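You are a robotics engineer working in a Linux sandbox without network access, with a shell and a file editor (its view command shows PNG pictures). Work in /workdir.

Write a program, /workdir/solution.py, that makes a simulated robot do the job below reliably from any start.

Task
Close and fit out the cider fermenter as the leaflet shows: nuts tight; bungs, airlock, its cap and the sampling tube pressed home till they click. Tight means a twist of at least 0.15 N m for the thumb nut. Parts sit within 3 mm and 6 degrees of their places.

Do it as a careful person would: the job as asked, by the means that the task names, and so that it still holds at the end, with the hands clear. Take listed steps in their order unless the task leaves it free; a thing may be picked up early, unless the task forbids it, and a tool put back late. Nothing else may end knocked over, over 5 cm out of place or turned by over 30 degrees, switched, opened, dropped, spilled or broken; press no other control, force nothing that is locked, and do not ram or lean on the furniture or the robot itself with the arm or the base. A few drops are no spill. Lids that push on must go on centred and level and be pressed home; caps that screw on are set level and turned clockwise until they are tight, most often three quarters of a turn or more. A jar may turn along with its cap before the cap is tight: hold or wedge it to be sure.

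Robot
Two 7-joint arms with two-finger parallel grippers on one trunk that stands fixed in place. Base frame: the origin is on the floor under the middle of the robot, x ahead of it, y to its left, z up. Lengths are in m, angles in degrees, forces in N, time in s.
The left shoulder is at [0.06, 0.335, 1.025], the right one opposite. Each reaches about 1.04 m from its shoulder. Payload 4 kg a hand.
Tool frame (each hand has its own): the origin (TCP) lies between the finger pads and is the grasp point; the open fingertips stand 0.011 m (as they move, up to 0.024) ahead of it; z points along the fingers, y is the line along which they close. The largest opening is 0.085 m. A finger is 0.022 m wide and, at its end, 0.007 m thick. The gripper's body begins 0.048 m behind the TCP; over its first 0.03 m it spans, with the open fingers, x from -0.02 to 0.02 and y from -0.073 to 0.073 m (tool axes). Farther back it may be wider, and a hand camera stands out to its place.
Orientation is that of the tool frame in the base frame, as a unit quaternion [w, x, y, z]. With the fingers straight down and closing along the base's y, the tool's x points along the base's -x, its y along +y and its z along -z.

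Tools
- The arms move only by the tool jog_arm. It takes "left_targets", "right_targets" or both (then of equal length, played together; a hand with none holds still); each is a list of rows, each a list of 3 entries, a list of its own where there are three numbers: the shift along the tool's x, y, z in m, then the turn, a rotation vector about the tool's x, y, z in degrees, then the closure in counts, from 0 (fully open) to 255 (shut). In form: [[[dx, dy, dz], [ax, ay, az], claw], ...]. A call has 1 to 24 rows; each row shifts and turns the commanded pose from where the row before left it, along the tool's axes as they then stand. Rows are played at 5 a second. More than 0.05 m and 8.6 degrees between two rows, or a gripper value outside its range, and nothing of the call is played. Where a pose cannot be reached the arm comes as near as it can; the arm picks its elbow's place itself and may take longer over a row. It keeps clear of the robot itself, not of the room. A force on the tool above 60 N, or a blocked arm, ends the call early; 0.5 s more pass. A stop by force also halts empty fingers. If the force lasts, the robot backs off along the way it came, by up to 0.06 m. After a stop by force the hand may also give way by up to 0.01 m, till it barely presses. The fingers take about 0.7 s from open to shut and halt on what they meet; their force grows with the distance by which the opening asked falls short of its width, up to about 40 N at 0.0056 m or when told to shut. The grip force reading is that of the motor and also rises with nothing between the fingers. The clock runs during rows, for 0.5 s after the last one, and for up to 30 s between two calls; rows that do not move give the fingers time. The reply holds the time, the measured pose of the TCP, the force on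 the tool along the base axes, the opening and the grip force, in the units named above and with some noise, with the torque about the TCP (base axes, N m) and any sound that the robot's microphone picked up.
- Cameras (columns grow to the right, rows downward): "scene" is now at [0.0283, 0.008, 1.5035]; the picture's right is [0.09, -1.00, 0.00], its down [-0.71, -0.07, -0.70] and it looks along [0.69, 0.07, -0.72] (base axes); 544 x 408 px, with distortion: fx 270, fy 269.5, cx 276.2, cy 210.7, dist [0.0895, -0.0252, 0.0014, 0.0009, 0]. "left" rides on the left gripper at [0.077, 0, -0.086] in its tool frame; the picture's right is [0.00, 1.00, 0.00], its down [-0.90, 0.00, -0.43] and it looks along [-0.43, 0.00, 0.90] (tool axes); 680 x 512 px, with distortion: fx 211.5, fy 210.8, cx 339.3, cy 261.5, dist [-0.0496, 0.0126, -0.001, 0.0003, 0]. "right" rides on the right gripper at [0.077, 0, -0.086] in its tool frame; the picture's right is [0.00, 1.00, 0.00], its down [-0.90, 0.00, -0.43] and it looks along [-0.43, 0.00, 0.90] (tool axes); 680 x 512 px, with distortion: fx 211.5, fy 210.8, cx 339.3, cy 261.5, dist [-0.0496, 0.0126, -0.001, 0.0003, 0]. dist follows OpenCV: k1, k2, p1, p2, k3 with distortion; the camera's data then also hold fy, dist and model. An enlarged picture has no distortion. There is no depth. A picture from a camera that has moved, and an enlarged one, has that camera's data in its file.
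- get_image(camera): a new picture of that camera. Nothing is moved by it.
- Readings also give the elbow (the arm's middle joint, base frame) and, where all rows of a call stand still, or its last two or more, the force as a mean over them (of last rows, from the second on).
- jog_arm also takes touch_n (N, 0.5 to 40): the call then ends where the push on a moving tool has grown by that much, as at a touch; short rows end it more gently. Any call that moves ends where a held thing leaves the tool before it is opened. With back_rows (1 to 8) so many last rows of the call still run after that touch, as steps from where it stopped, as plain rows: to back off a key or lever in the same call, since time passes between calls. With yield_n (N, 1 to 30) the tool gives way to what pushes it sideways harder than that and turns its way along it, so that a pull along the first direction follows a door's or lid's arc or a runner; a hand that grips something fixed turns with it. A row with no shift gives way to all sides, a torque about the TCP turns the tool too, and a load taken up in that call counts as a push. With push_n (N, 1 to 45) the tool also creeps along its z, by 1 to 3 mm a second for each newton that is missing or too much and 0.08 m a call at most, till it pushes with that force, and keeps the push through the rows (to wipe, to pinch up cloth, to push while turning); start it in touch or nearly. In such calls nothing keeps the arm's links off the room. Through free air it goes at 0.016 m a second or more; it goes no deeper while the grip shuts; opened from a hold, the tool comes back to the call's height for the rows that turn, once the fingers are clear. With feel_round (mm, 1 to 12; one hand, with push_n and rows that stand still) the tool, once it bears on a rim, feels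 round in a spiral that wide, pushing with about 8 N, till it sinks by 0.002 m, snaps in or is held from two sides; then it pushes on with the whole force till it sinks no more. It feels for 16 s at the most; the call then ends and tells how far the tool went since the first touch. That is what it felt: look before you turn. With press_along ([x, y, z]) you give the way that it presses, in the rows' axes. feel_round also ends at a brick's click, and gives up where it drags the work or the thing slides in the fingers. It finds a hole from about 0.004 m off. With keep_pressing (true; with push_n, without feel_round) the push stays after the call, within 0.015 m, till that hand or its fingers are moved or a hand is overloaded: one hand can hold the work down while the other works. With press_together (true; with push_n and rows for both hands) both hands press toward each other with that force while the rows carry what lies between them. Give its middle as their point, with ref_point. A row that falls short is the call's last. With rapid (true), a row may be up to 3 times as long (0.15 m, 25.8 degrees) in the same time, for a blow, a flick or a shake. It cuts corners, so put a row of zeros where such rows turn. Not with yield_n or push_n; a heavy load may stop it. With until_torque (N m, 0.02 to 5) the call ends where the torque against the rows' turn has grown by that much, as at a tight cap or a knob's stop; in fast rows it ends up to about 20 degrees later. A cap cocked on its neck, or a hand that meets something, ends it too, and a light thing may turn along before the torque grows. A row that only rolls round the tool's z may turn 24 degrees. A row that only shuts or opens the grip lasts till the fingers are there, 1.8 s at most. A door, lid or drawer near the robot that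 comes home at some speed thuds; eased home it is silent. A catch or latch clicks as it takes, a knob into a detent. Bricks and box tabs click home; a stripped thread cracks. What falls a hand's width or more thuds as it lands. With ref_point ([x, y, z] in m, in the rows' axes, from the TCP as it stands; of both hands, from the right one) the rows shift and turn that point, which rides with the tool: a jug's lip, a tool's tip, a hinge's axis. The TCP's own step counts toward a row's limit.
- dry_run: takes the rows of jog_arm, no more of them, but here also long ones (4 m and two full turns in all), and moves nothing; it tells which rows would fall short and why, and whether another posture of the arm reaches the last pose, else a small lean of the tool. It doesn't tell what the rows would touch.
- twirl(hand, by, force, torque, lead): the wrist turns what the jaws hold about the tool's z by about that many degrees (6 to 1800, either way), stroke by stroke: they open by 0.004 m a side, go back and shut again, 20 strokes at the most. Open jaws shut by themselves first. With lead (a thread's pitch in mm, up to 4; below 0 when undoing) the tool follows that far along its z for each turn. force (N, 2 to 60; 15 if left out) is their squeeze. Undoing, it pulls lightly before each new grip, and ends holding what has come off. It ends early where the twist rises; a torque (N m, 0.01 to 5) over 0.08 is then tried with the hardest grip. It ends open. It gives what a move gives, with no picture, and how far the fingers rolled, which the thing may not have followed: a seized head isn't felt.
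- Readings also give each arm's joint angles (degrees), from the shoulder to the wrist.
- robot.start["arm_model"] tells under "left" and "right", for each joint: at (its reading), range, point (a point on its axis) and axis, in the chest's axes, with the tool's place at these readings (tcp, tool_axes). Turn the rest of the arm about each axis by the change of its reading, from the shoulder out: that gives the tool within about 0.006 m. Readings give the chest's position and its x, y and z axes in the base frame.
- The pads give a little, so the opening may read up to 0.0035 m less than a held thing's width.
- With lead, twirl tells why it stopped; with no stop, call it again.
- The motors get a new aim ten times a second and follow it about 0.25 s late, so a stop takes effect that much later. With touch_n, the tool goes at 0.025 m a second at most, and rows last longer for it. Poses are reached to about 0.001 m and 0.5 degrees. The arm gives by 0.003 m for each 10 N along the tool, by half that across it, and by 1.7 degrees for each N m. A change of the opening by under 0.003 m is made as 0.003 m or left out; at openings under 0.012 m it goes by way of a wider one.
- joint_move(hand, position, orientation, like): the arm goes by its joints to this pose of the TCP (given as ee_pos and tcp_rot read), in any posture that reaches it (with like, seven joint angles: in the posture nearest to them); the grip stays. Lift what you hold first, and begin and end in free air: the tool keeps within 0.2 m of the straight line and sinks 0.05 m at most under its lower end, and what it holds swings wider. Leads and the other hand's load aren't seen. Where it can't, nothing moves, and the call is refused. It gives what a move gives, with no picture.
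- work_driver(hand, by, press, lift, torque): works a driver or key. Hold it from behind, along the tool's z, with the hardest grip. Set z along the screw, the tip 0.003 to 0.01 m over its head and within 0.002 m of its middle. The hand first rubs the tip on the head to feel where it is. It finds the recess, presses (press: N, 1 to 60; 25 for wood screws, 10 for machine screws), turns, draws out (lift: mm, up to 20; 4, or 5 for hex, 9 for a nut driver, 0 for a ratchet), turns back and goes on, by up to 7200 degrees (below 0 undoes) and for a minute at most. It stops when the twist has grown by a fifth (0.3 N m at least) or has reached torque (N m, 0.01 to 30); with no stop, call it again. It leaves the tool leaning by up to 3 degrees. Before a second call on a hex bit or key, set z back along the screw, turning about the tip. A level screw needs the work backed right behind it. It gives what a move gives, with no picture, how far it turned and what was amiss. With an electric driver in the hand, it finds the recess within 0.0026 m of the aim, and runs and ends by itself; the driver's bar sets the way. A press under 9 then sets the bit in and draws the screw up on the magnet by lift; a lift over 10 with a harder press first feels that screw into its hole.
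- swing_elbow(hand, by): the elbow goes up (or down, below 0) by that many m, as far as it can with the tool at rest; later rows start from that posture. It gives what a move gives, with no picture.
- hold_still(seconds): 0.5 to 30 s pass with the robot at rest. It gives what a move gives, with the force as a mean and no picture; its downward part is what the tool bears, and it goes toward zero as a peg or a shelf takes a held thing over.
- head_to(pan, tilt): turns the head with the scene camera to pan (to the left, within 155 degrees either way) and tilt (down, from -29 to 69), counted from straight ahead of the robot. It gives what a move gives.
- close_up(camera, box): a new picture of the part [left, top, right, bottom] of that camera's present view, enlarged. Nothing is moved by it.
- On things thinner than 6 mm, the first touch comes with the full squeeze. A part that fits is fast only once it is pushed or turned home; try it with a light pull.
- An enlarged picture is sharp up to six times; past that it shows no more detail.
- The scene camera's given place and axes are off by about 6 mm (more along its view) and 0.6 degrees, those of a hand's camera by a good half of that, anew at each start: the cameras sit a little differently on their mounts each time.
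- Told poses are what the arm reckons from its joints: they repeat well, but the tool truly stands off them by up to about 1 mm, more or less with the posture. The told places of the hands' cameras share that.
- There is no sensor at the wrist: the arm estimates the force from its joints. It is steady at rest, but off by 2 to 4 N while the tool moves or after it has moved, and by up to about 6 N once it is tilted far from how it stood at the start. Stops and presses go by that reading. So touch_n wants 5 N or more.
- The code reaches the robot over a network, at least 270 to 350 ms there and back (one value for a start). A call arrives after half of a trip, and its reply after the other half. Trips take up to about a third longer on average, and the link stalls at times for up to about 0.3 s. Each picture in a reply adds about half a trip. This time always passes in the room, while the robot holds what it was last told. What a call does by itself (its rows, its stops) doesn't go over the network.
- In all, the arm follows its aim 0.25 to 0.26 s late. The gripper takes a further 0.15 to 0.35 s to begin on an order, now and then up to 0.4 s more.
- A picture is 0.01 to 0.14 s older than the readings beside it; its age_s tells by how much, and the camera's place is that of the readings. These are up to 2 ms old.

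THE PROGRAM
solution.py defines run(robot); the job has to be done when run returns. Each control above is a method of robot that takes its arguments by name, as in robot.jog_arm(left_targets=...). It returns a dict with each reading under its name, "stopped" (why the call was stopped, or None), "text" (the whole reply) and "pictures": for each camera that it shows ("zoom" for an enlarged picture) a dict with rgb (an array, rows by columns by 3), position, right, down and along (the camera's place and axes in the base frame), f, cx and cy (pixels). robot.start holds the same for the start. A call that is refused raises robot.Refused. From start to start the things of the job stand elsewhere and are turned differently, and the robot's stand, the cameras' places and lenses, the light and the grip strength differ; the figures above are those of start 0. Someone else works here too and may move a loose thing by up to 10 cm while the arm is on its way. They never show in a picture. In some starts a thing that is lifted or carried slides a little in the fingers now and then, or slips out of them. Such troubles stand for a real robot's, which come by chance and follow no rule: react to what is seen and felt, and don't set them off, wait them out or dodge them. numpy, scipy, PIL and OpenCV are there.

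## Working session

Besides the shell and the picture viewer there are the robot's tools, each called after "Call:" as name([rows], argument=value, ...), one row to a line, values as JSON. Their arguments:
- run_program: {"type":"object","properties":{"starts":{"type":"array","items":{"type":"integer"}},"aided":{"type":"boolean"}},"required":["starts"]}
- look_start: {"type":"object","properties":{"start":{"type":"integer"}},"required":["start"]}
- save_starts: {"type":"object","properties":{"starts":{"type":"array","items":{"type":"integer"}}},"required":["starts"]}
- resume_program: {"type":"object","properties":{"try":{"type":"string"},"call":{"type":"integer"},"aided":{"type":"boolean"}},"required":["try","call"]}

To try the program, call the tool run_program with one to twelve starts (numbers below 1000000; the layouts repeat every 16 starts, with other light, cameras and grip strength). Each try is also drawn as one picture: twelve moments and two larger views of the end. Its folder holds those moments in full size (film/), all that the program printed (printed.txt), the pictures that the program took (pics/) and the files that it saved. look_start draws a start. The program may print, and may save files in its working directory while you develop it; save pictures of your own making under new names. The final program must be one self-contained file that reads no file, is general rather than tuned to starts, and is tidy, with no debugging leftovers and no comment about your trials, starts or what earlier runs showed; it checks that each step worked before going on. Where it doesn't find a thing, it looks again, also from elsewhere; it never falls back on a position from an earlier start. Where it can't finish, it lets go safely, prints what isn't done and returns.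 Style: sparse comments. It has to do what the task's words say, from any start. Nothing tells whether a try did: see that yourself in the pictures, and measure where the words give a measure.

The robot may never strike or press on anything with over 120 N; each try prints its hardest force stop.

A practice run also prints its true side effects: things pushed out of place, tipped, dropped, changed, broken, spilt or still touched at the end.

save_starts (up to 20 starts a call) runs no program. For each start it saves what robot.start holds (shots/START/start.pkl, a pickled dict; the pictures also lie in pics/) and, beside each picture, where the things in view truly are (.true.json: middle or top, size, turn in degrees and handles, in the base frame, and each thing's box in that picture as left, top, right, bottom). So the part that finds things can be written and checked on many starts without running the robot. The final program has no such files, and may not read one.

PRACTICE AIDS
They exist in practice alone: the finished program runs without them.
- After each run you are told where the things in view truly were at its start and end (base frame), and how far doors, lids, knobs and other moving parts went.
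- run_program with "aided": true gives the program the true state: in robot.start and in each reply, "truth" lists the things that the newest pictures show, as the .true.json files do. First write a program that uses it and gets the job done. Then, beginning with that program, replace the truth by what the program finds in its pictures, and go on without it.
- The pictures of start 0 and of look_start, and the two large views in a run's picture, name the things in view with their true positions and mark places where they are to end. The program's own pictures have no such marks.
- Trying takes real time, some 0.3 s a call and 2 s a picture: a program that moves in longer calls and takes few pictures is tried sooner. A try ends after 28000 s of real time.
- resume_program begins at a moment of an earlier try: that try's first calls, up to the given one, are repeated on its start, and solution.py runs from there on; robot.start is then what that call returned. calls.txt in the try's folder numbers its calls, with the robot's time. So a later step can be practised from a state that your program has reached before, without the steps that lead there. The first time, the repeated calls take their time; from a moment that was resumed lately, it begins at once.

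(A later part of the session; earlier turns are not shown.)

View /tmp/m.png

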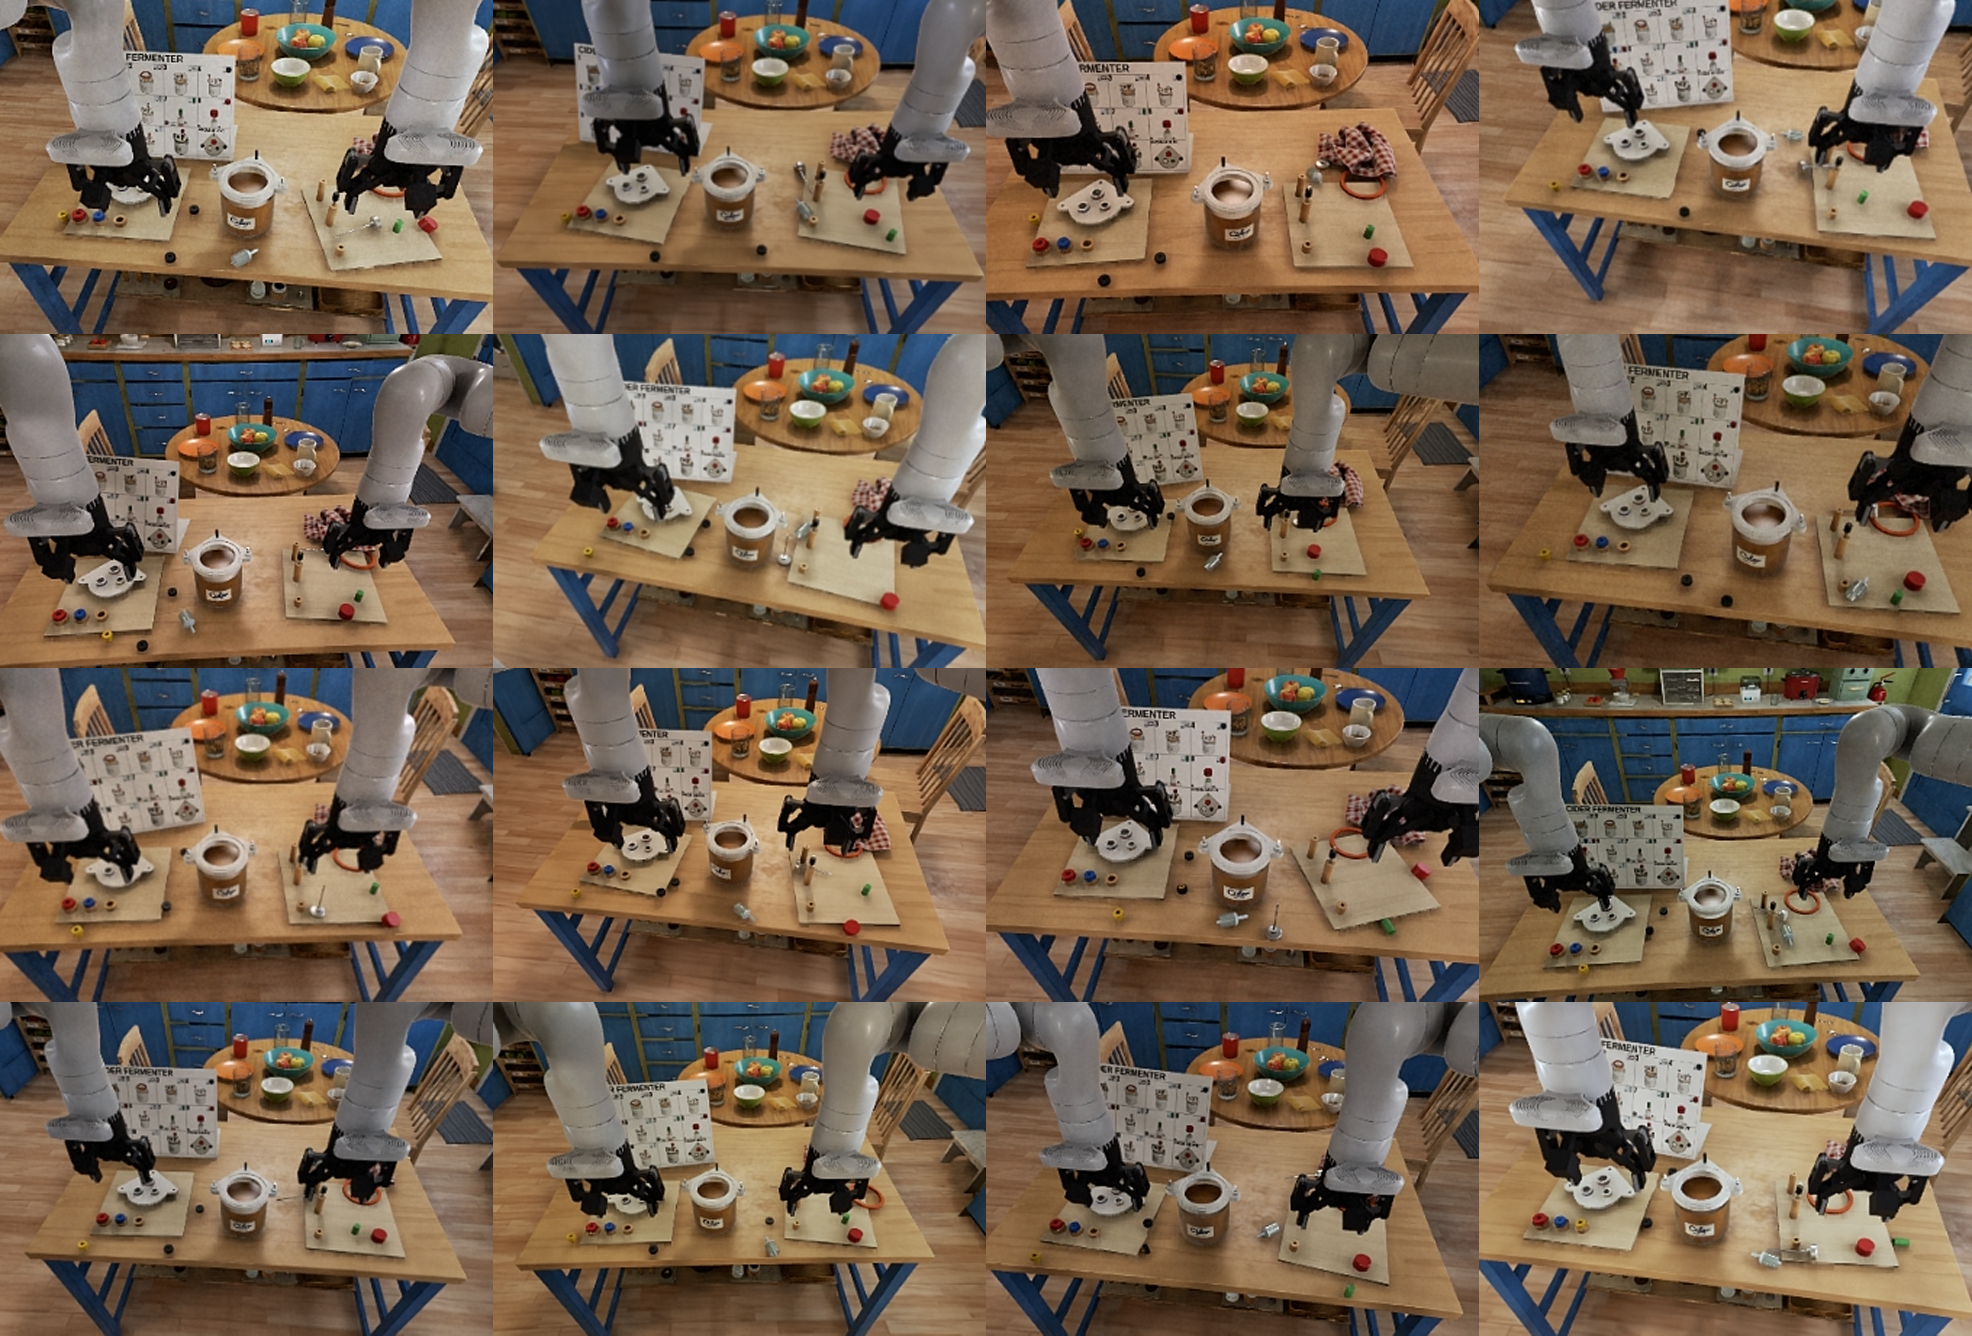

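```bash
cd /workdir; tail -n +131 /tmp/all.txt
cat > solution.py <<'E'
import numpy as np, cv2, json
from scipy.spatial.transform import Rotation as Rot
def save(name,p):
    cv2.imwrite(name+'.png',p['rgb'][:,:,::-1])
    json.dump({k:(v.tolist() if hasattr(v,'tolist') else v) for k,v in p.items() if k!='rgb'},open(name+'.json','w'))
def run(robot):
    print([a for a in dir(robot) if not a.startswith('_')])
    r=robot.jog_arm(left_targets=[[[0.01,0.03,-0.01],[0,0,0],0]]*10,right_targets=[[[0.01,-0.03,-0.01],[0,0,0],0]]*10)
    print(r['text']); print(r.keys()); print(r['pictures'].keys())
    r=robot.get_image(camera='scene'); print(r['text']); print(r.keys())
    r=robot.close_up(camera='scene',box=[175,95,285,190]); print(r['text']); print({k:v for k,v in r['pictures']['zoom'].items() if k!='rgb'}, r['pictures']['zoom']['rgb'].shape)
    r=robot.close_up(camera='scene',box=[240,165,330,245])
    r=robot.close_up(camera='scene',box=[140,175,250,255])
    r=robot.close_up(camera='scene',box=[320,170,430,255])
    r=robot.close_up(camera='scene',box=[185,105,235,150])
    r=robot.close_up(camera='scene',box=[225,105,275,150])
    r=robot.close_up(camera='scene',box=[185,140,235,185])
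    r=robot.close_up(camera='scene',box=[225,140,275,185])
E
```

```text
  airlock body       [0.743, -0.225, 0.766] [0.032, 0.032, 0.074] -115.0 90 [0.747, 0.785] {}
  airlock cap        [0.532, -0.405, 0.759] [0.039, 0.039, 0.024] -170.0 23 [0.738, 0.78] {}
  sampling tube      [0.672, -0.183, 0.81] [0.016, 0.016, 0.12] -90.0 0 [0.75, 0.87] {}
  airlock board      [0.672, -0.278, 0.78] [0.27, 0.28, 0.08] -90.0 0 [0.74, 0.82] {}
--- 9
  cider fermenter    [0.708, 0.106, 0.828] [0.194, 0.164, 0.175] -114.0 0 [0.74, 0.915] {}
  seal ring          [0.843, -0.249, 0.752] [0.12, 0.12, 0.009] -59.0 7 [0.737, 0.766] {}
  fermenter lid      [0.759, 0.413, 0.771] [0.194, 0.159, 0.019] -96.0 0 [0.762, 0.781] {}
  airlock bell       [0.649, -0.291, 0.767] [0.019, 0.019, 0.034] -23.0 0 [0.75, 0.784] {}
  thermometer        [0.715, -0.144, 0.761] [0.038, 0.038, 0.116] 174.0 81 [0.731, 0.791] {}
  thumb nut          [0.619, 0.274, 0.749] [0.027, 0.027, 0.018] -72.0 0 [0.74, 0.758] {}
  thumb nut          [0.567, 0.302, 0.759] [0.027, 0.027, 0.018] 27.0 0 [0.75, 0.768] {}
  red bung           [0.633, 0.533, 0.764] [0.03, 0.03, 0.027] -96.0 0 [0.751, 0.778] {}
  blue bung          [0.627, 0.482, 0.764] [0.026, 0.026, 0.027] -96.0 0 [0.751, 0.778] {}
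  yellow bung        [0.539, 0.546, 0.753] [0.023, 0.023, 0.027] -69.0 0 [0.74, 0.767] {}
  airlock body       [0.53, 0.05, 0.756] [0.032, 0.032, 0.074] -125.0 90 [0.74, 0.772] {}
  airlock cap        [0.519, -0.237, 0.757] [0.039, 0.039, 0.024] 65.0 17 [0.738, 0.777] {}
  sampling tube      [0.666, -0.126, 0.81] [0.016, 0.016, 0.12] -83.0 0 [0.75, 0.87] {}
  airlock board      [0.677, -0.22, 0.78] [0.27, 0.28, 0.08] -83.0 0 [0.74, 0.82] {}
--- 10
  cider fermenter    [0.66, 0.02, 0.828] [0.194, 0.164, 0.175] -90.0 0 [0.74, 0.915] {}
  seal ring          [0.824, -0.283, 0.754] [0.12, 0.12, 0.009] -100.0 0 [0.75, 0.759] {}
  fermenter lid      [0.776, 0.343, 0.771] [0.194, 0.159, 0.019] -89.0 0 [0.762, 0.781] {}
  airlock bell       [0.554, -0.326, 0.749] [0.019, 0.019, 0.034] 107.0 89 [0.736, 0.762] {}
  thermometer        [0.516, -0.065, 0.798] [0.038, 0.038, 0.116] -57.0 180 [0.74, 0.856] {}
  thumb nut          [0.63, 0.163, 0.749] [0.027, 0.027, 0.018] -15.0 180 [0.74, 0.758] {}
  thumb nut          [0.743, 0.161, 0.749] [0.027, 0.027, 0.018] 143.0 0 [0.74, 0.758] {}
  red bung           [0.634, 0.444, 0.764] [0.03, 0.03, 0.027] -89.0 0 [0.751, 0.778] {}
  blue bung          [0.636, 0.392, 0.764] [0.026, 0.026, 0.027] -89.0 0 [0.751, 0.778] {}
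  yellow bung        [0.534, 0.296, 0.753] [0.023, 0.023, 0.027] -137.0 0 [0.74, 0.767] {}
  airlock body       [0.541, 0.031, 0.756] [0.032, 0.032, 0.074] -72.0 90 [0.74, 0.772] {}
  airlock cap        [0.727, -0.438, 0.758] [0.039, 0.039, 0.024] 97.0 20 [0.739, 0.777] {}
  sampling tube      [0.68, -0.196, 0.81] [0.016, 0.016, 0.12] -71.0 0 [0.75, 0.87] {}
--- 11
  cider fermenter    [0.702, -0.005, 0.828] [0.194, 0.164, 0.175] -90.0 0 [0.74, 0.915] {}
  seal ring          [0.781, -0.324, 0.754] [0.12, 0.12, 0.009] 85.0 0 [0.75, 0.759] {}
  fermenter lid      [0.75, 0.338, 0.771] [0.194, 0.159, 0.019] -89.0 0 [0.762, 0.781] {}
  airlock bell       [0.606, -0.36, 0.767] [0.019, 0.019, 0.034] -55.0 0 [0.75, 0.784] {}
  thermometer        [0.731, -0.199, 0.761] [0.038, 0.038, 0.116] -29.0 81 [0.728, 0.795] {}
  thumb nut          [0.758, 0.154, 0.749] [0.027, 0.027, 0.018] -140.0 0 [0.74, 0.758] {}
  thumb nut          [0.674, 0.192, 0.753] [0.027, 0.027, 0.018] -19.0 63 [0.737, 0.769] {}
  red bung           [0.609, 0.441, 0.764] [0.03, 0.03, 0.027] -89.0 0 [0.751, 0.778] {}
  blue bung          [0.61, 0.389, 0.764] [0.026, 0.026, 0.027] -89.0 0 [0.751, 0.778] {}
  yellow bung        [0.545, 0.351, 0.753] [0.023, 0.023, 0.027] 180.0 0 [0.74, 0.767] {}
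  airlock body       [0.624, -0.238, 0.766] [0.032, 0.032, 0.074] -85.0 90 [0.747, 0.785] {}
  airlock cap        [0.586, -0.436, 0.76] [0.039, 0.039, 0.024] -100.0 30 [0.738, 0.782] {}
  sampling tube      [0.672, -0.193, 0.81] [0.016, 0.016, 0.12] -86.0 0 [0.75, 0.87] {}
  airlock board      [0.678, -0.288, 0.78] [0.27, 0.28, 0.08] -86.0 0 [0.74, 0.82] {}
  lid board          [0.705, 0.338, 0.752] [0.27, 0.28, 0.025] -89.0 0 [0.74, 0.765] {}
--- 12
  cider fermenter    [0.66, 0.02, 0.828] [0.194, 0.164, 0.175] -90.0 0 [0.74, 0.915] {}
  seal ring          [0.795, -0.365, 0.754] [0.12, 0.12, 0.009] 164.0 0 [0.75, 0.759] {}
  fermenter lid      [0.755, 0.336, 0.771] [0.194, 0.159, 0.019] -88.0 0 [0.762, 0.781] {}
  airlock bell       [0.623, -0.312, 0.767] [0.019, 0.019, 0.034] 95.0 0 [0.75, 0.784] {}
  thermometer        [0.75, -0.14, 0.756] [0.038, 0.038, 0.116] 32.0 75 [0.718, 0.795] {}
  thumb nut          [0.683, 0.16, 0.749] [0.027, 0.027, 0.018] 158.0 0 [0.74, 0.758] {}
  thumb nut          [0.526, 0.225, 0.749] [0.027, 0.027, 0.018] 170.0 0 [0.74, 0.758] {}
  red bung           [0.612, 0.436, 0.764] [0.03, 0.03, 0.027] -88.0 0 [0.751, 0.778] {}
  blue bung          [0.614, 0.384, 0.764] [0.026, 0.026, 0.027] -88.0 0 [0.751, 0.778] {}
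  yellow bung        [0.52, 0.46, 0.753] [0.023, 0.023, 0.027] -63.0 0 [0.74, 0.767] {}
  airlock body       [0.939, -0.212, 0.756] [0.032, 0.032, 0.074] 180.0 90 [0.733, 0.779] {}
  airlock cap        [0.607, -0.374, 0.762] [0.039, 0.039, 0.024] -97.0 0 [0.75, 0.774] {}
  sampling tube      [0.697, -0.212, 0.81] [0.016, 0.016, 0.12] -92.0 0 [0.75, 0.87] {}
  lid board          [0.711, 0.335, 0.752] [0.27, 0.28, 0.025] -88.0 0 [0.74, 0.765] {}
--- 13
  cider fermenter    [0.713, 0.056, 0.828] [0.194, 0.164, 0.175] -97.0 0 [0.74, 0.915] {}
  seal ring          [0.79, -0.456, 0.754] [0.12, 0.12, 0.009] 47.0 10 [0.736, 0.773] {}
  fermenter lid      [0.794, 0.325, 0.771] [0.194, 0.159, 0.019] -90.0 0 [0.762, 0.781] {}
  airlock bell       [0.675, -0.354, 0.767] [0.019, 0.019, 0.034] -159.0 0 [0.75, 0.784] {}
  thermometer        [0.828, -0.184, 0.756] [0.038, 0.038, 0.116] -33.0 75 [0.723, 0.79] {}
  thumb nut          [0.579, 0.237, 0.749] [0.027, 0.027, 0.018] 139.0 0 [0.74, 0.758] {}
  thumb nut          [0.684, -0.118, 0.749] [0.027, 0.027, 0.018] 104.0 0 [0.74, 0.758] {}
  red bung           [0.655, 0.43, 0.764] [0.03, 0.03, 0.027] -90.0 0 [0.751, 0.778] {}
  blue bung          [0.655, 0.378, 0.764] [0.026, 0.026, 0.027] -90.0 0 [0.751, 0.778] {}
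  yellow bung        [0.627, 0.484, 0.753] [0.023, 0.023, 0.027] -98.0 0 [0.74, 0.767] {}
  airlock body       [0.582, -0.11, 0.756] [0.032, 0.032, 0.074] -71.0 90 [0.734, 0.778] {}
  airlock cap        [0.613, -0.367, 0.762] [0.039, 0.039, 0.024] 37.0 0 [0.75, 0.774] {}
  sampling tube      [0.748, -0.216, 0.81] [0.016, 0.016, 0.12] -98.0 0 [0.75, 0.87] {}
--- 14
  cider fermenter    [0.69, 0.145, 0.828] [0.194, 0.164, 0.175] -91.0 0 [0.74, 0.915] {}
  seal ring          [0.83, -0.278, 0.754] [0.12, 0.12, 0.009] 120.0 0 [0.75, 0.759] {}
  fermenter lid      [0.751, 0.426, 0.771] [0.194, 0.159, 0.019] -94.0 0 [0.762, 0.781] {}
  airlock bell       [0.511, -0.228, 0.757] [0.019, 0.019, 0.034] -25.0 0 [0.74, 0.774] {}
  thermometer        [0.925, -0.136, 0.751] [0.038, 0.038, 0.116] 1.0 81 [0.719, 0.784] {}
  thumb nut          [0.659, 0.302, 0.759] [0.027, 0.027, 0.018] 102.0 0 [0.75, 0.768] {}
  thumb nut          [0.575, 0.288, 0.752] [0.027, 0.027, 0.018] 37.0 90 [0.735, 0.77] {}
  red bung           [0.619, 0.541, 0.764] [0.03, 0.03, 0.027] -94.0 0 [0.751, 0.778] {}
  blue bung          [0.615, 0.489, 0.764] [0.026, 0.026, 0.027] -94.0 0 [0.751, 0.778] {}
  yellow bung        [0.518, 0.55, 0.753] [0.023, 0.023, 0.027] 100.0 0 [0.74, 0.767] {}
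  airlock body       [0.675, -0.03, 0.756] [0.032, 0.032, 0.074] 37.0 90 [0.737, 0.775] {}
  airlock cap        [0.595, -0.268, 0.762] [0.039, 0.039, 0.024] -118.0 0 [0.75, 0.774] {}
  sampling tube      [0.72, -0.12, 0.81] [0.016, 0.016, 0.12] -99.0 0 [0.75, 0.87] {}
  lid board          [0.707, 0.429, 0.752] [0.27, 0.28, 0.025] -94.0 0 [0.74, 0.765] {}
  airlock board      [0.706, -0.214, 0.78] [0.27, 0.28, 0.08] -99.0 0 [0.74, 0.82] {}
--- 15
  cider fermenter    [0.666, 0.131, 0.828] [0.194, 0.164, 0.175] -87.0 0 [0.74, 0.915] {}
  seal ring          [0.79, -0.196, 0.754] [0.12, 0.12, 0.009] 30.0 0 [0.75, 0.759] {}
  fermenter lid      [0.731, 0.422, 0.771] [0.194, 0.159, 0.019] -91.0 0 [0.762, 0.781] {}
  airlock bell       [0.664, -0.358, 0.749] [0.019, 0.019, 0.034] 178.0 89 [0.736, 0.762] {}
  thermometer        [0.59, -0.094, 0.758] [0.038, 0.038, 0.116] -7.0 77 [0.723, 0.792] {}
  thumb nut          [0.831, 0.249, 0.749] [0.027, 0.027, 0.018] -5.0 0 [0.74, 0.758] {}
  thumb nut          [0.632, 0.272, 0.749] [0.027, 0.027, 0.018] 16.0 0 [0.74, 0.758] {}
  red bung           [0.592, 0.528, 0.764] [0.03, 0.03, 0.027] -91.0 0 [0.751, 0.778] {}
  blue bung          [0.592, 0.476, 0.764] [0.026, 0.026, 0.027] -91.0 0 [0.751, 0.778] {}
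  yellow bung        [0.592, 0.424, 0.764] [0.023, 0.023, 0.027] -91.0 0 [0.751, 0.778] {}
  airlock body       [0.561, -0.036, 0.756] [0.032, 0.032, 0.074] 75.0 90 [0.74, 0.772] {}
  airlock cap        [0.624, -0.266, 0.762] [0.039, 0.039, 0.024] 134.0 0 [0.75, 0.774] {}
  sampling tube      [0.709, -0.099, 0.81] [0.016, 0.016, 0.12] -85.0 0 [0.75, 0.87] {}
  airlock board      [0.718, -0.194, 0.78] [0.27, 0.28, 0.08] -85.0 0 [0.74, 0.82] {}
```

Call:
run_program(starts=[0], aided=true)

```text
start 0: the program ran to its end; ended at 12 s after 10 calls; force stops 0; side effects: none; picture: runs/002_start0/film.png
truly, at the start (base frame, m): cider fermenter middle [0.728, 0.057, 0.828], turned -101.0 degrees; seal ring middle [0.881, -0.321, 0.752], turned -46.0 degrees; fermenter lid middle [0.805, 0.382, 0.771], turned -90.0 degrees; airlock bell middle [0.708, -0.318, 0.767], turned 42.0 degrees; thermometer middle [0.69, -0.217, 0.761], turned 20.0 degrees; thumb nut middle [0.729, 0.204, 0.749], turned 153.0 degrees; thumb nut middle [0.567, 0.232, 0.749], turned 67.0 degrees; red bung middle [0.666, 0.488, 0.764], turned -90.0 degrees; blue bung middle [0.666, 0.436, 0.764], turned -90.0 degrees; yellow bung middle [0.668, 0.533, 0.753], turned 108.0 degrees; airlock body middle [0.584, 0.055, 0.756], turned -51.0 degrees; airlock cap middle [0.728, -0.395, 0.76], turned -177.0 degrees; sampling tube middle [0.714, -0.154, 0.81], turned -76.0 degrees
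truly, at the end (base frame, m): cider fermenter middle [0.728, 0.057, 0.828], turned -101.0 degrees; seal ring middle [0.881, -0.321, 0.752], turned -46.0 degrees; fermenter lid middle [0.805, 0.382, 0.771], turned -90.0 degrees; airlock bell middle [0.708, -0.318, 0.767], turned 42.0 degrees; thermometer middle [0.69, -0.217, 0.761], turned 20.0 degrees; thumb nut middle [0.729, 0.204, 0.749], turned 153.0 degrees; thumb nut middle [0.567, 0.232, 0.749], turned 67.0 degrees; red bung middle [0.666, 0.488, 0.764], turned -90.0 degrees; blue bung middle [0.666, 0.436, 0.764], turned -90.0 degrees; yellow bung middle [0.668, 0.533, 0.753], turned 108.0 degrees; airlock body middle [0.584, 0.055, 0.756], turned -51.0 degrees; airlock cap middle [0.728, -0.395, 0.76], turned -177.0 degrees; sampling tube middle [0.714, -0.154, 0.81], turned -76.0 degrees
['Refused', 'start']
time: 6.6
left_ee_pos: [0.3107, 0.5069, 1.1929]
left_tcp_rot: [0.0, 0.001, 1.0, 0.0]
left_wrist_force: [0.2, 0.2, -1.0]
left_wrist_torque: [-0.06, 0.0, -0.14]
left_finger_gap: 0.0853
left_grip_force: 0.1
left_joint angles: [-92.7, 36.1, -116.2, 78.5, 35.5, 114.6, 168.0]
left_elbow: [0.034, 0.5721, 1.3681]
right_ee_pos: [0.3318, -0.4587, 1.2043]
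right_tcp_rot: [0.0, 0.0, 1.0, 0.001]
right_wrist_force: [-0.2, 1.1, 1.8]
right_wrist_torque: [-0.18, 0.02, 0.11]
right_finger_gap: 0.0853
right_grip_force: 0.1
right_joint angles: [-94.1, 23.3, -105.2, 76.8, 23.6, 108.1, 175.3]
right_elbow: [0.035, -0.4901, 1.4141]
left joints allow a turn about the tool's z of: [10.0, -360.0]
right joints allow a turn about the tool's z of: [360.0, -20.0]
chest position: [0.0001, 0.0001, 1.0247]
chest axes: [[1.0, 0.0, 0.0], [0.0, 1.0, 0.0], [0.0, 0.0, 1.0]]
head pan, tilt: [5.4, 45.8]
dict_keys(['stopped', 'text', 'time', 'left_ee_pos', 'left_tcp_rot', 'left_wrist_force', 'left_wrist_torque', 'left_finger_gap', 'left_grip_force', 'left_joint angles', 'left_elbow', 'right_ee_pos', 'right_tcp_rot', 'right_wrist_force', 'right_wrist_torque', 'right_finger_gap', 'right_grip_force', 'right_joint angles', 'right_elbow', "left joints allow a turn about the tool's z of", "right joints allow a turn about the tool's z of", 'chest position', 'chest axes', 'head pan, tilt', 'truth', 'pictures'])
dict_keys([])
taken
dict_keys(['stopped', 'text', 'taken', 'truth', 'pictures'])
4.37 times; it has an f, cx and cy of its own
{'position': array([0.0283, 0.008 , 1.5035]), 'right': array([ 0.0949, -0.9955,  0.    ]), 'down': array([-0.7138, -0.068 , -0.697 ]), 'along': array([ 0.6938,  0.0661, -0.7171]), 'f': 1178.6, 'cx': 471.2, 'cy': 499.2, 'age_s': 0.101} (410, 544, 3)
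```

```bash
cd /workdir; ls -R runs/002_start0; cat runs/002_start0/calls.txt
```

```text
runs/002_start0:
calls.txt
film
film.png
pics
printed.txt
solution.py

runs/002_start0/film:
00_0s.png
01_0s.png
02_7s.png
03_7s.png
04_7s.png
05_7s.png
06_7s.png
07_7s.png
08_7s.png
09_7s.png
10_12s.png
11_12s.png

runs/002_start0/pics:
000_left.json
000_left.png
000_right.json
000_right.png
000_scene.json
000_scene.png
003_scene.json
003_scene.png
004_zoom.json
004_zoom.png
005_zoom.json
005_zoom.png
006_zoom.json
006_zoom.png
007_zoom.json
007_zoom.png
008_zoom.json
008_zoom.png
009_zoom.json
009_zoom.png
010_zoom.json
010_zoom.png
011_zoom.json
011_zoom.png
1 6.6 s jog_arm
2 7.0 s get_image
3 7.5 s close_up
4 8.1 s close_up
5 8.7 s close_up
6 9.3 s close_up
7 9.9 s close_up
8 10.4 s close_up
9 11.0 s close_up
10 11.6 s close_up
```

View /workdir/runs/002_start0/film.png

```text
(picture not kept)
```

```bash
cd /workdir; cat > mont.py <<'E'
import sys,cv2,numpy as np
def mont(files,out,cols=2,scale=1.0):
    ims=[cv2.imread(f) if isinstance(f,str) else f for f in files]
    if scale!=1: ims=[cv2.resize(i,None,fx=scale,fy=scale,interpolation=cv2.INTER_CUBIC if scale>1 else cv2.INTER_AREA) for i in ims]
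    h=max(i.shape[0] for i in ims);w=max(i.shape[1] for i in ims)
    rows=(len(ims)+cols-1)//cols
    M=np.zeros((rows*h,cols*w,3),np.uint8)
    for k,i in enumerate(ims):
        y,x=k//cols*h,k%cols*w
        M[y:y+i.shape[0],x:x+i.shape[1]]=i
        if isinstance(files[k],str): cv2.putText(M,files[k].split('/')[-1][:-4],(x+3,y+14),0,0.45,(0,255,255),1)
    cv2.imwrite(out,M)
if __name__=='__main__':
    mont(sys.argv[4:],sys.argv[1],int(sys.argv[2]),float(sys.argv[3]))
E
P=runs/002_start0/pics; python3 mont.py /tmp/a.png 2 1.6 $P/00[4-7]_zoom.png; python3 mont.py /tmp/b.png 2 1.6 $P/00[89]_zoom.png $P/01[01]_zoom.png
```

```text
(no output)
```

View /tmp/a.png

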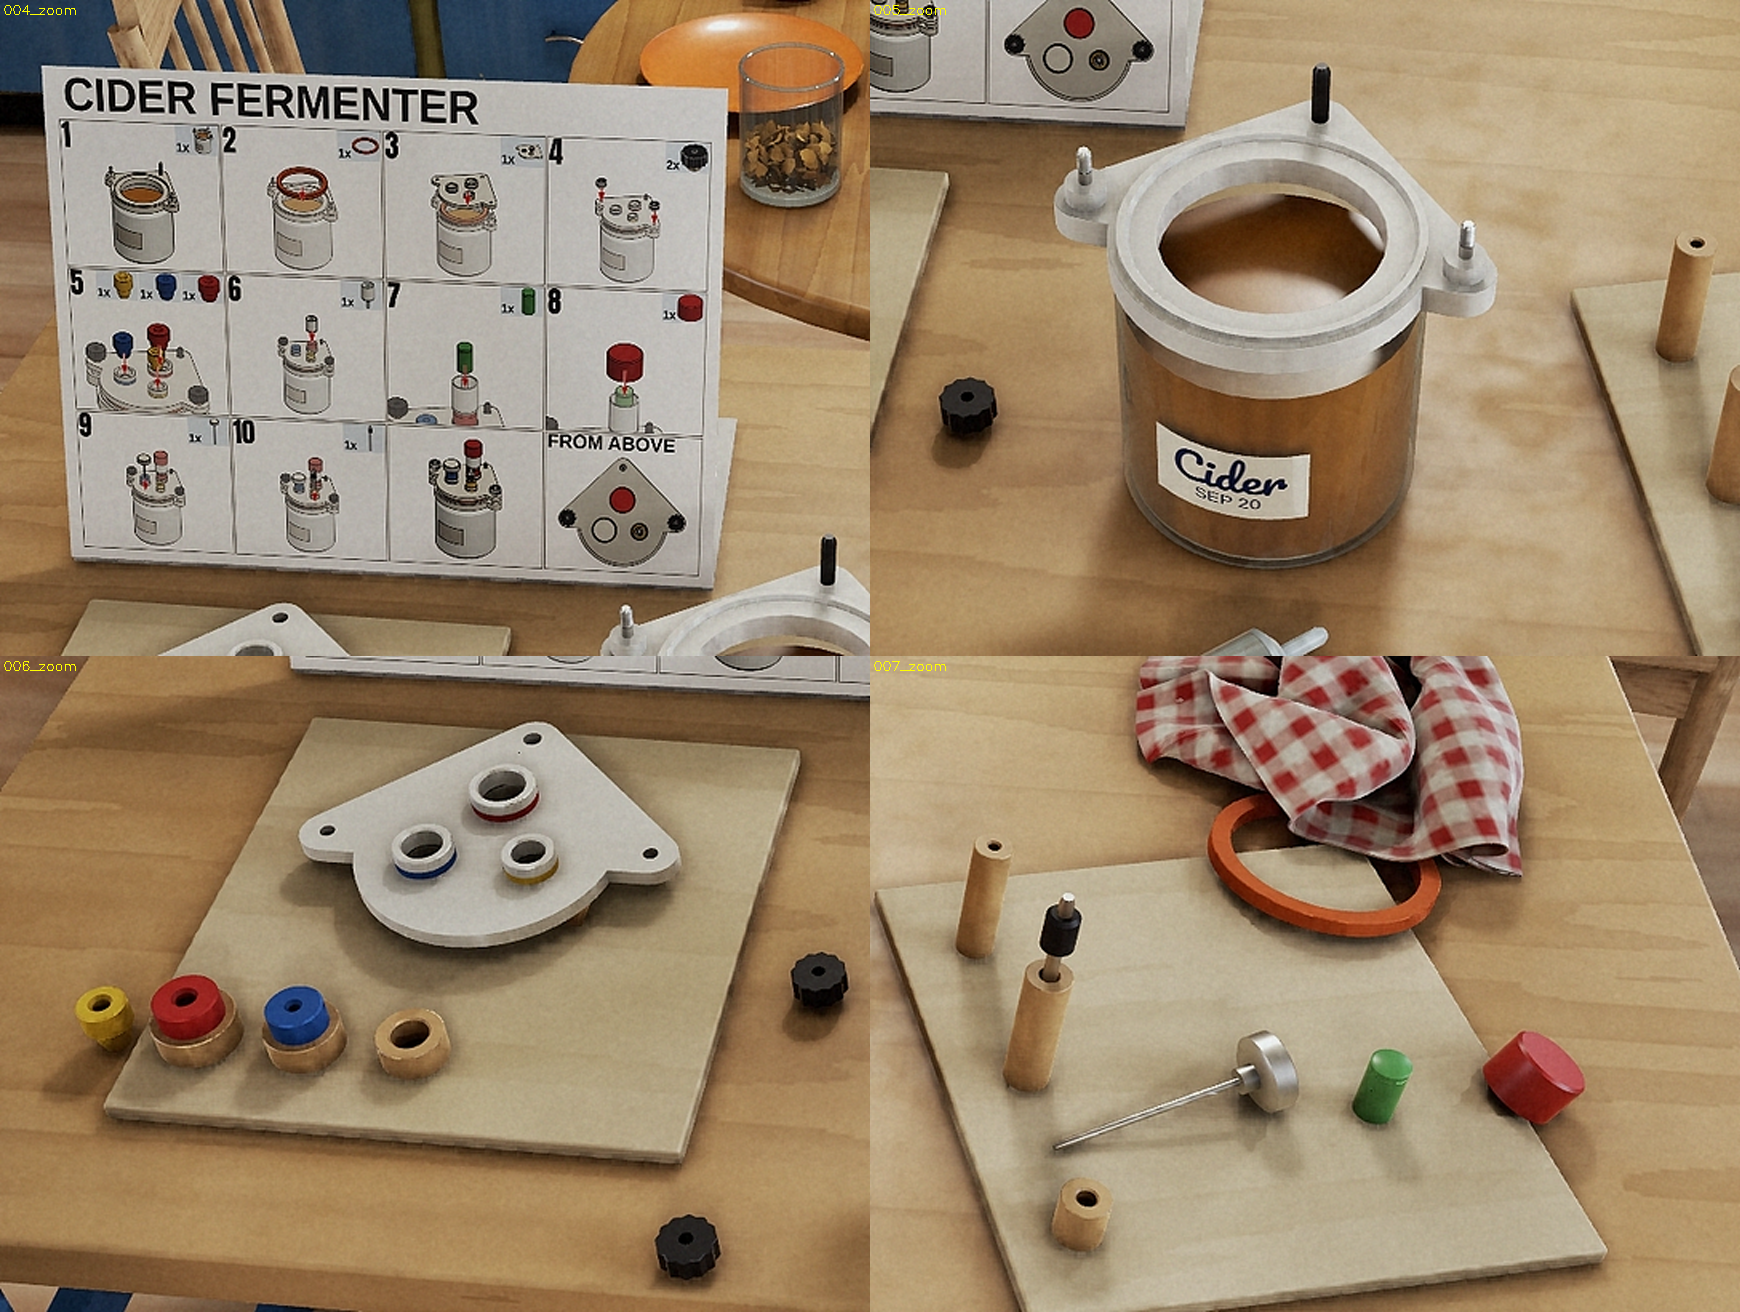

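View /tmp/b.png

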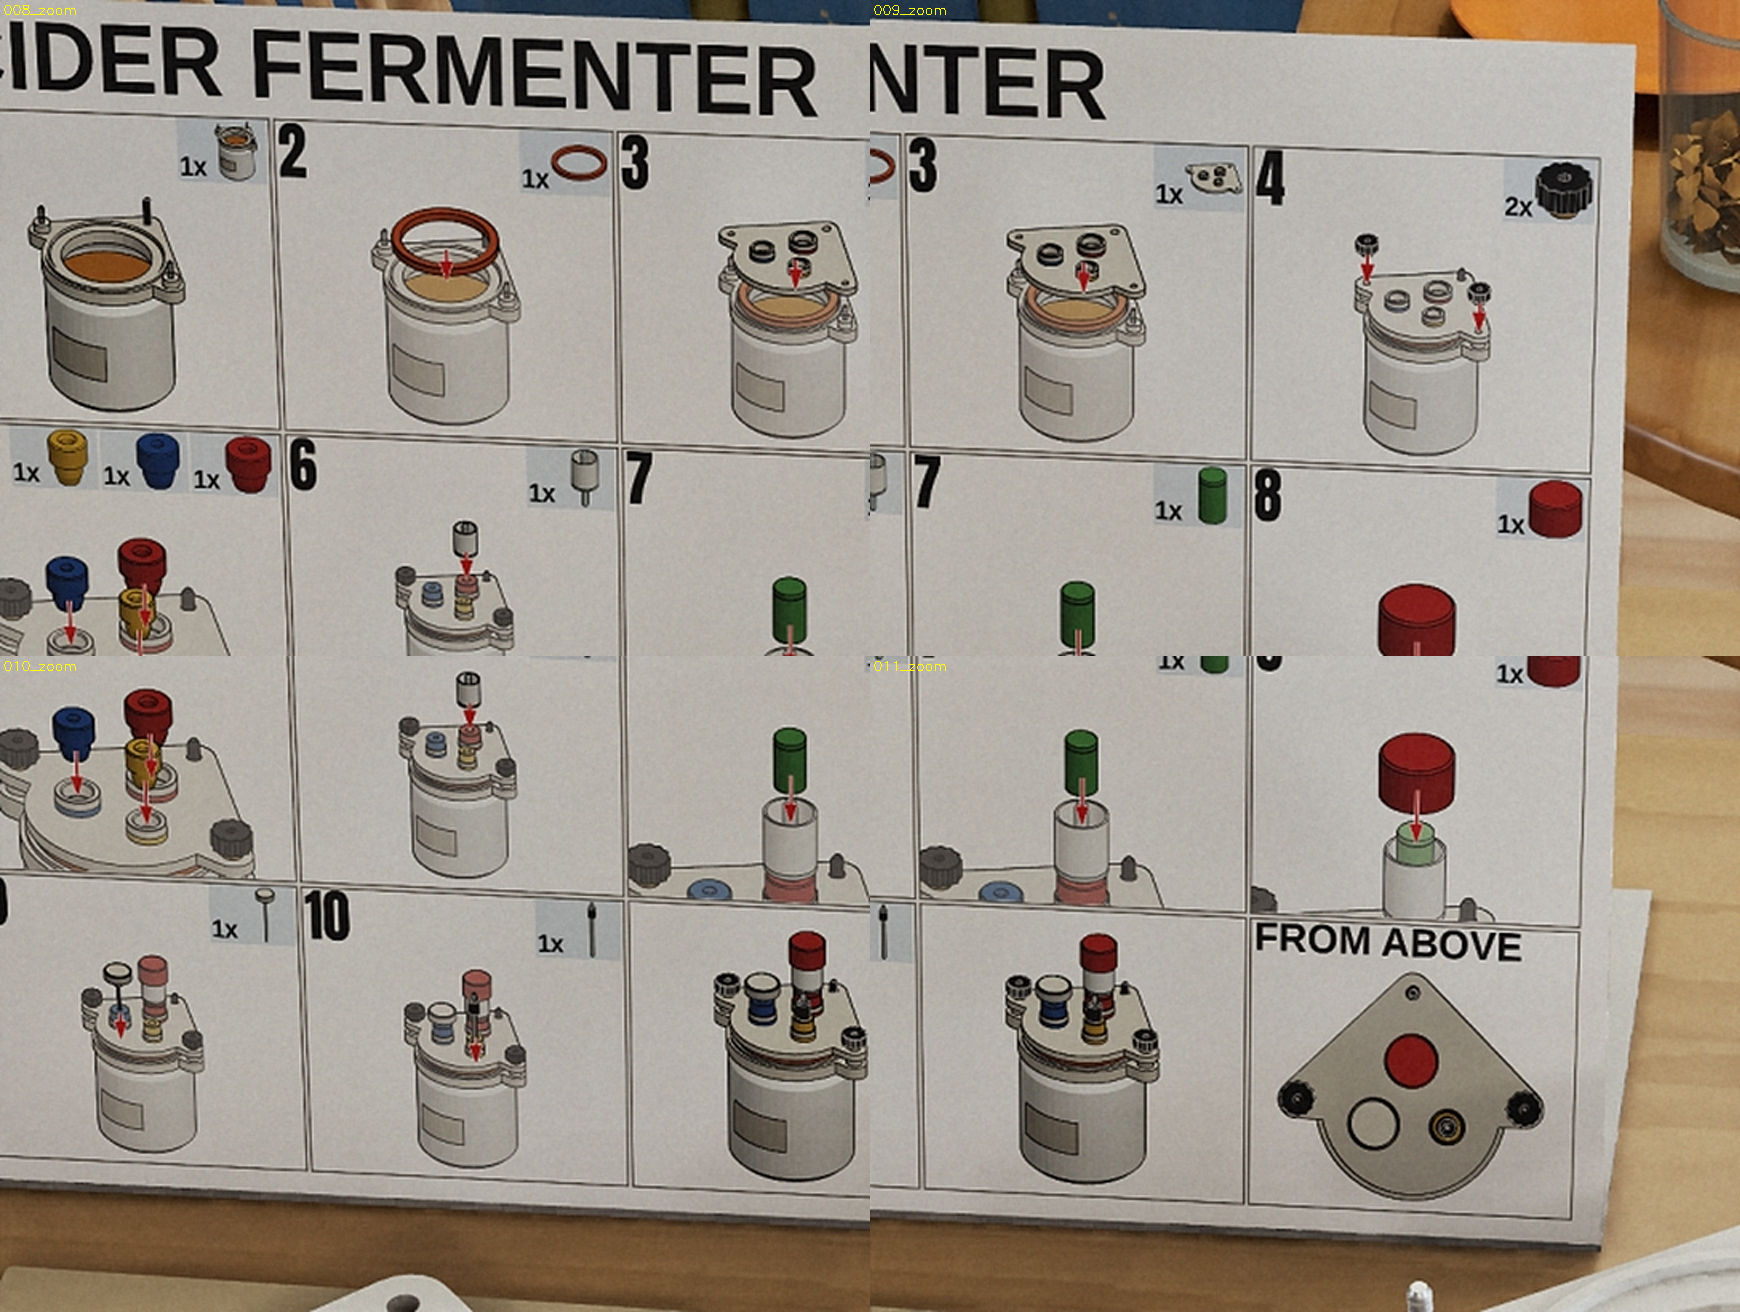

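```bash
cd /workdir; cat > solution.py <<'E'
import numpy as np, cv2, json
from scipy.spatial.transform import Rotation as Rot
def proj(c,P):
    d=np.atleast_2d(P)-c['position']
    X=np.stack([d@c['right'],d@c['down'],d@c['along']],1)
    x,y=X[:,0]/X[:,2],X[:,1]/X[:,2]
    k1,k2,p1,p2,k3=c.get('dist',np.zeros(5))
    r2=x*x+y*y; g=1+k1*r2+k2*r2*r2
    return np.stack([c['cx']+c['f']*(x*g+2*p1*x*y+p2*(r2+2*x*x)),c['cy']+c.get('fy',c['f'])*(y*g+p1*(r2+2*y*y)+2*p2*x*y)],1)
def run(robot):
    s=robot.start
    L=(np.array([0.31,0.50,1.19])-s['left_ee_pos'])*[-1,1,-1]/12
    R=(np.array([0.31,-0.50,1.19])-s['right_ee_pos'])*[-1,1,-1]/12
    r=robot.jog_arm(left_targets=[[L.tolist(),[0,0,0],0]]*12,right_targets=[[R.tolist(),[0,0,0],0]]*12)
    r=robot.head_to(pan=0,tilt=48)
    r=robot.get_image(camera='scene'); c=r['pictures']['scene']
    json.dump(r['truth'],open('truth.json','w'))
    for x in (0.61,0.85):
        for y in (0.42,0.05,-0.32):
            u,v=proj(c,np.array([x,y,0.76]))[0]
            w=c['f']*0.23/np.hypot(x,0.74)*1.05
            robot.close_up(camera='scene',box=[int(u-w),int(v-.75*w),int(u+w),int(v+.75*w)])
E
```

```text
(no output)
```

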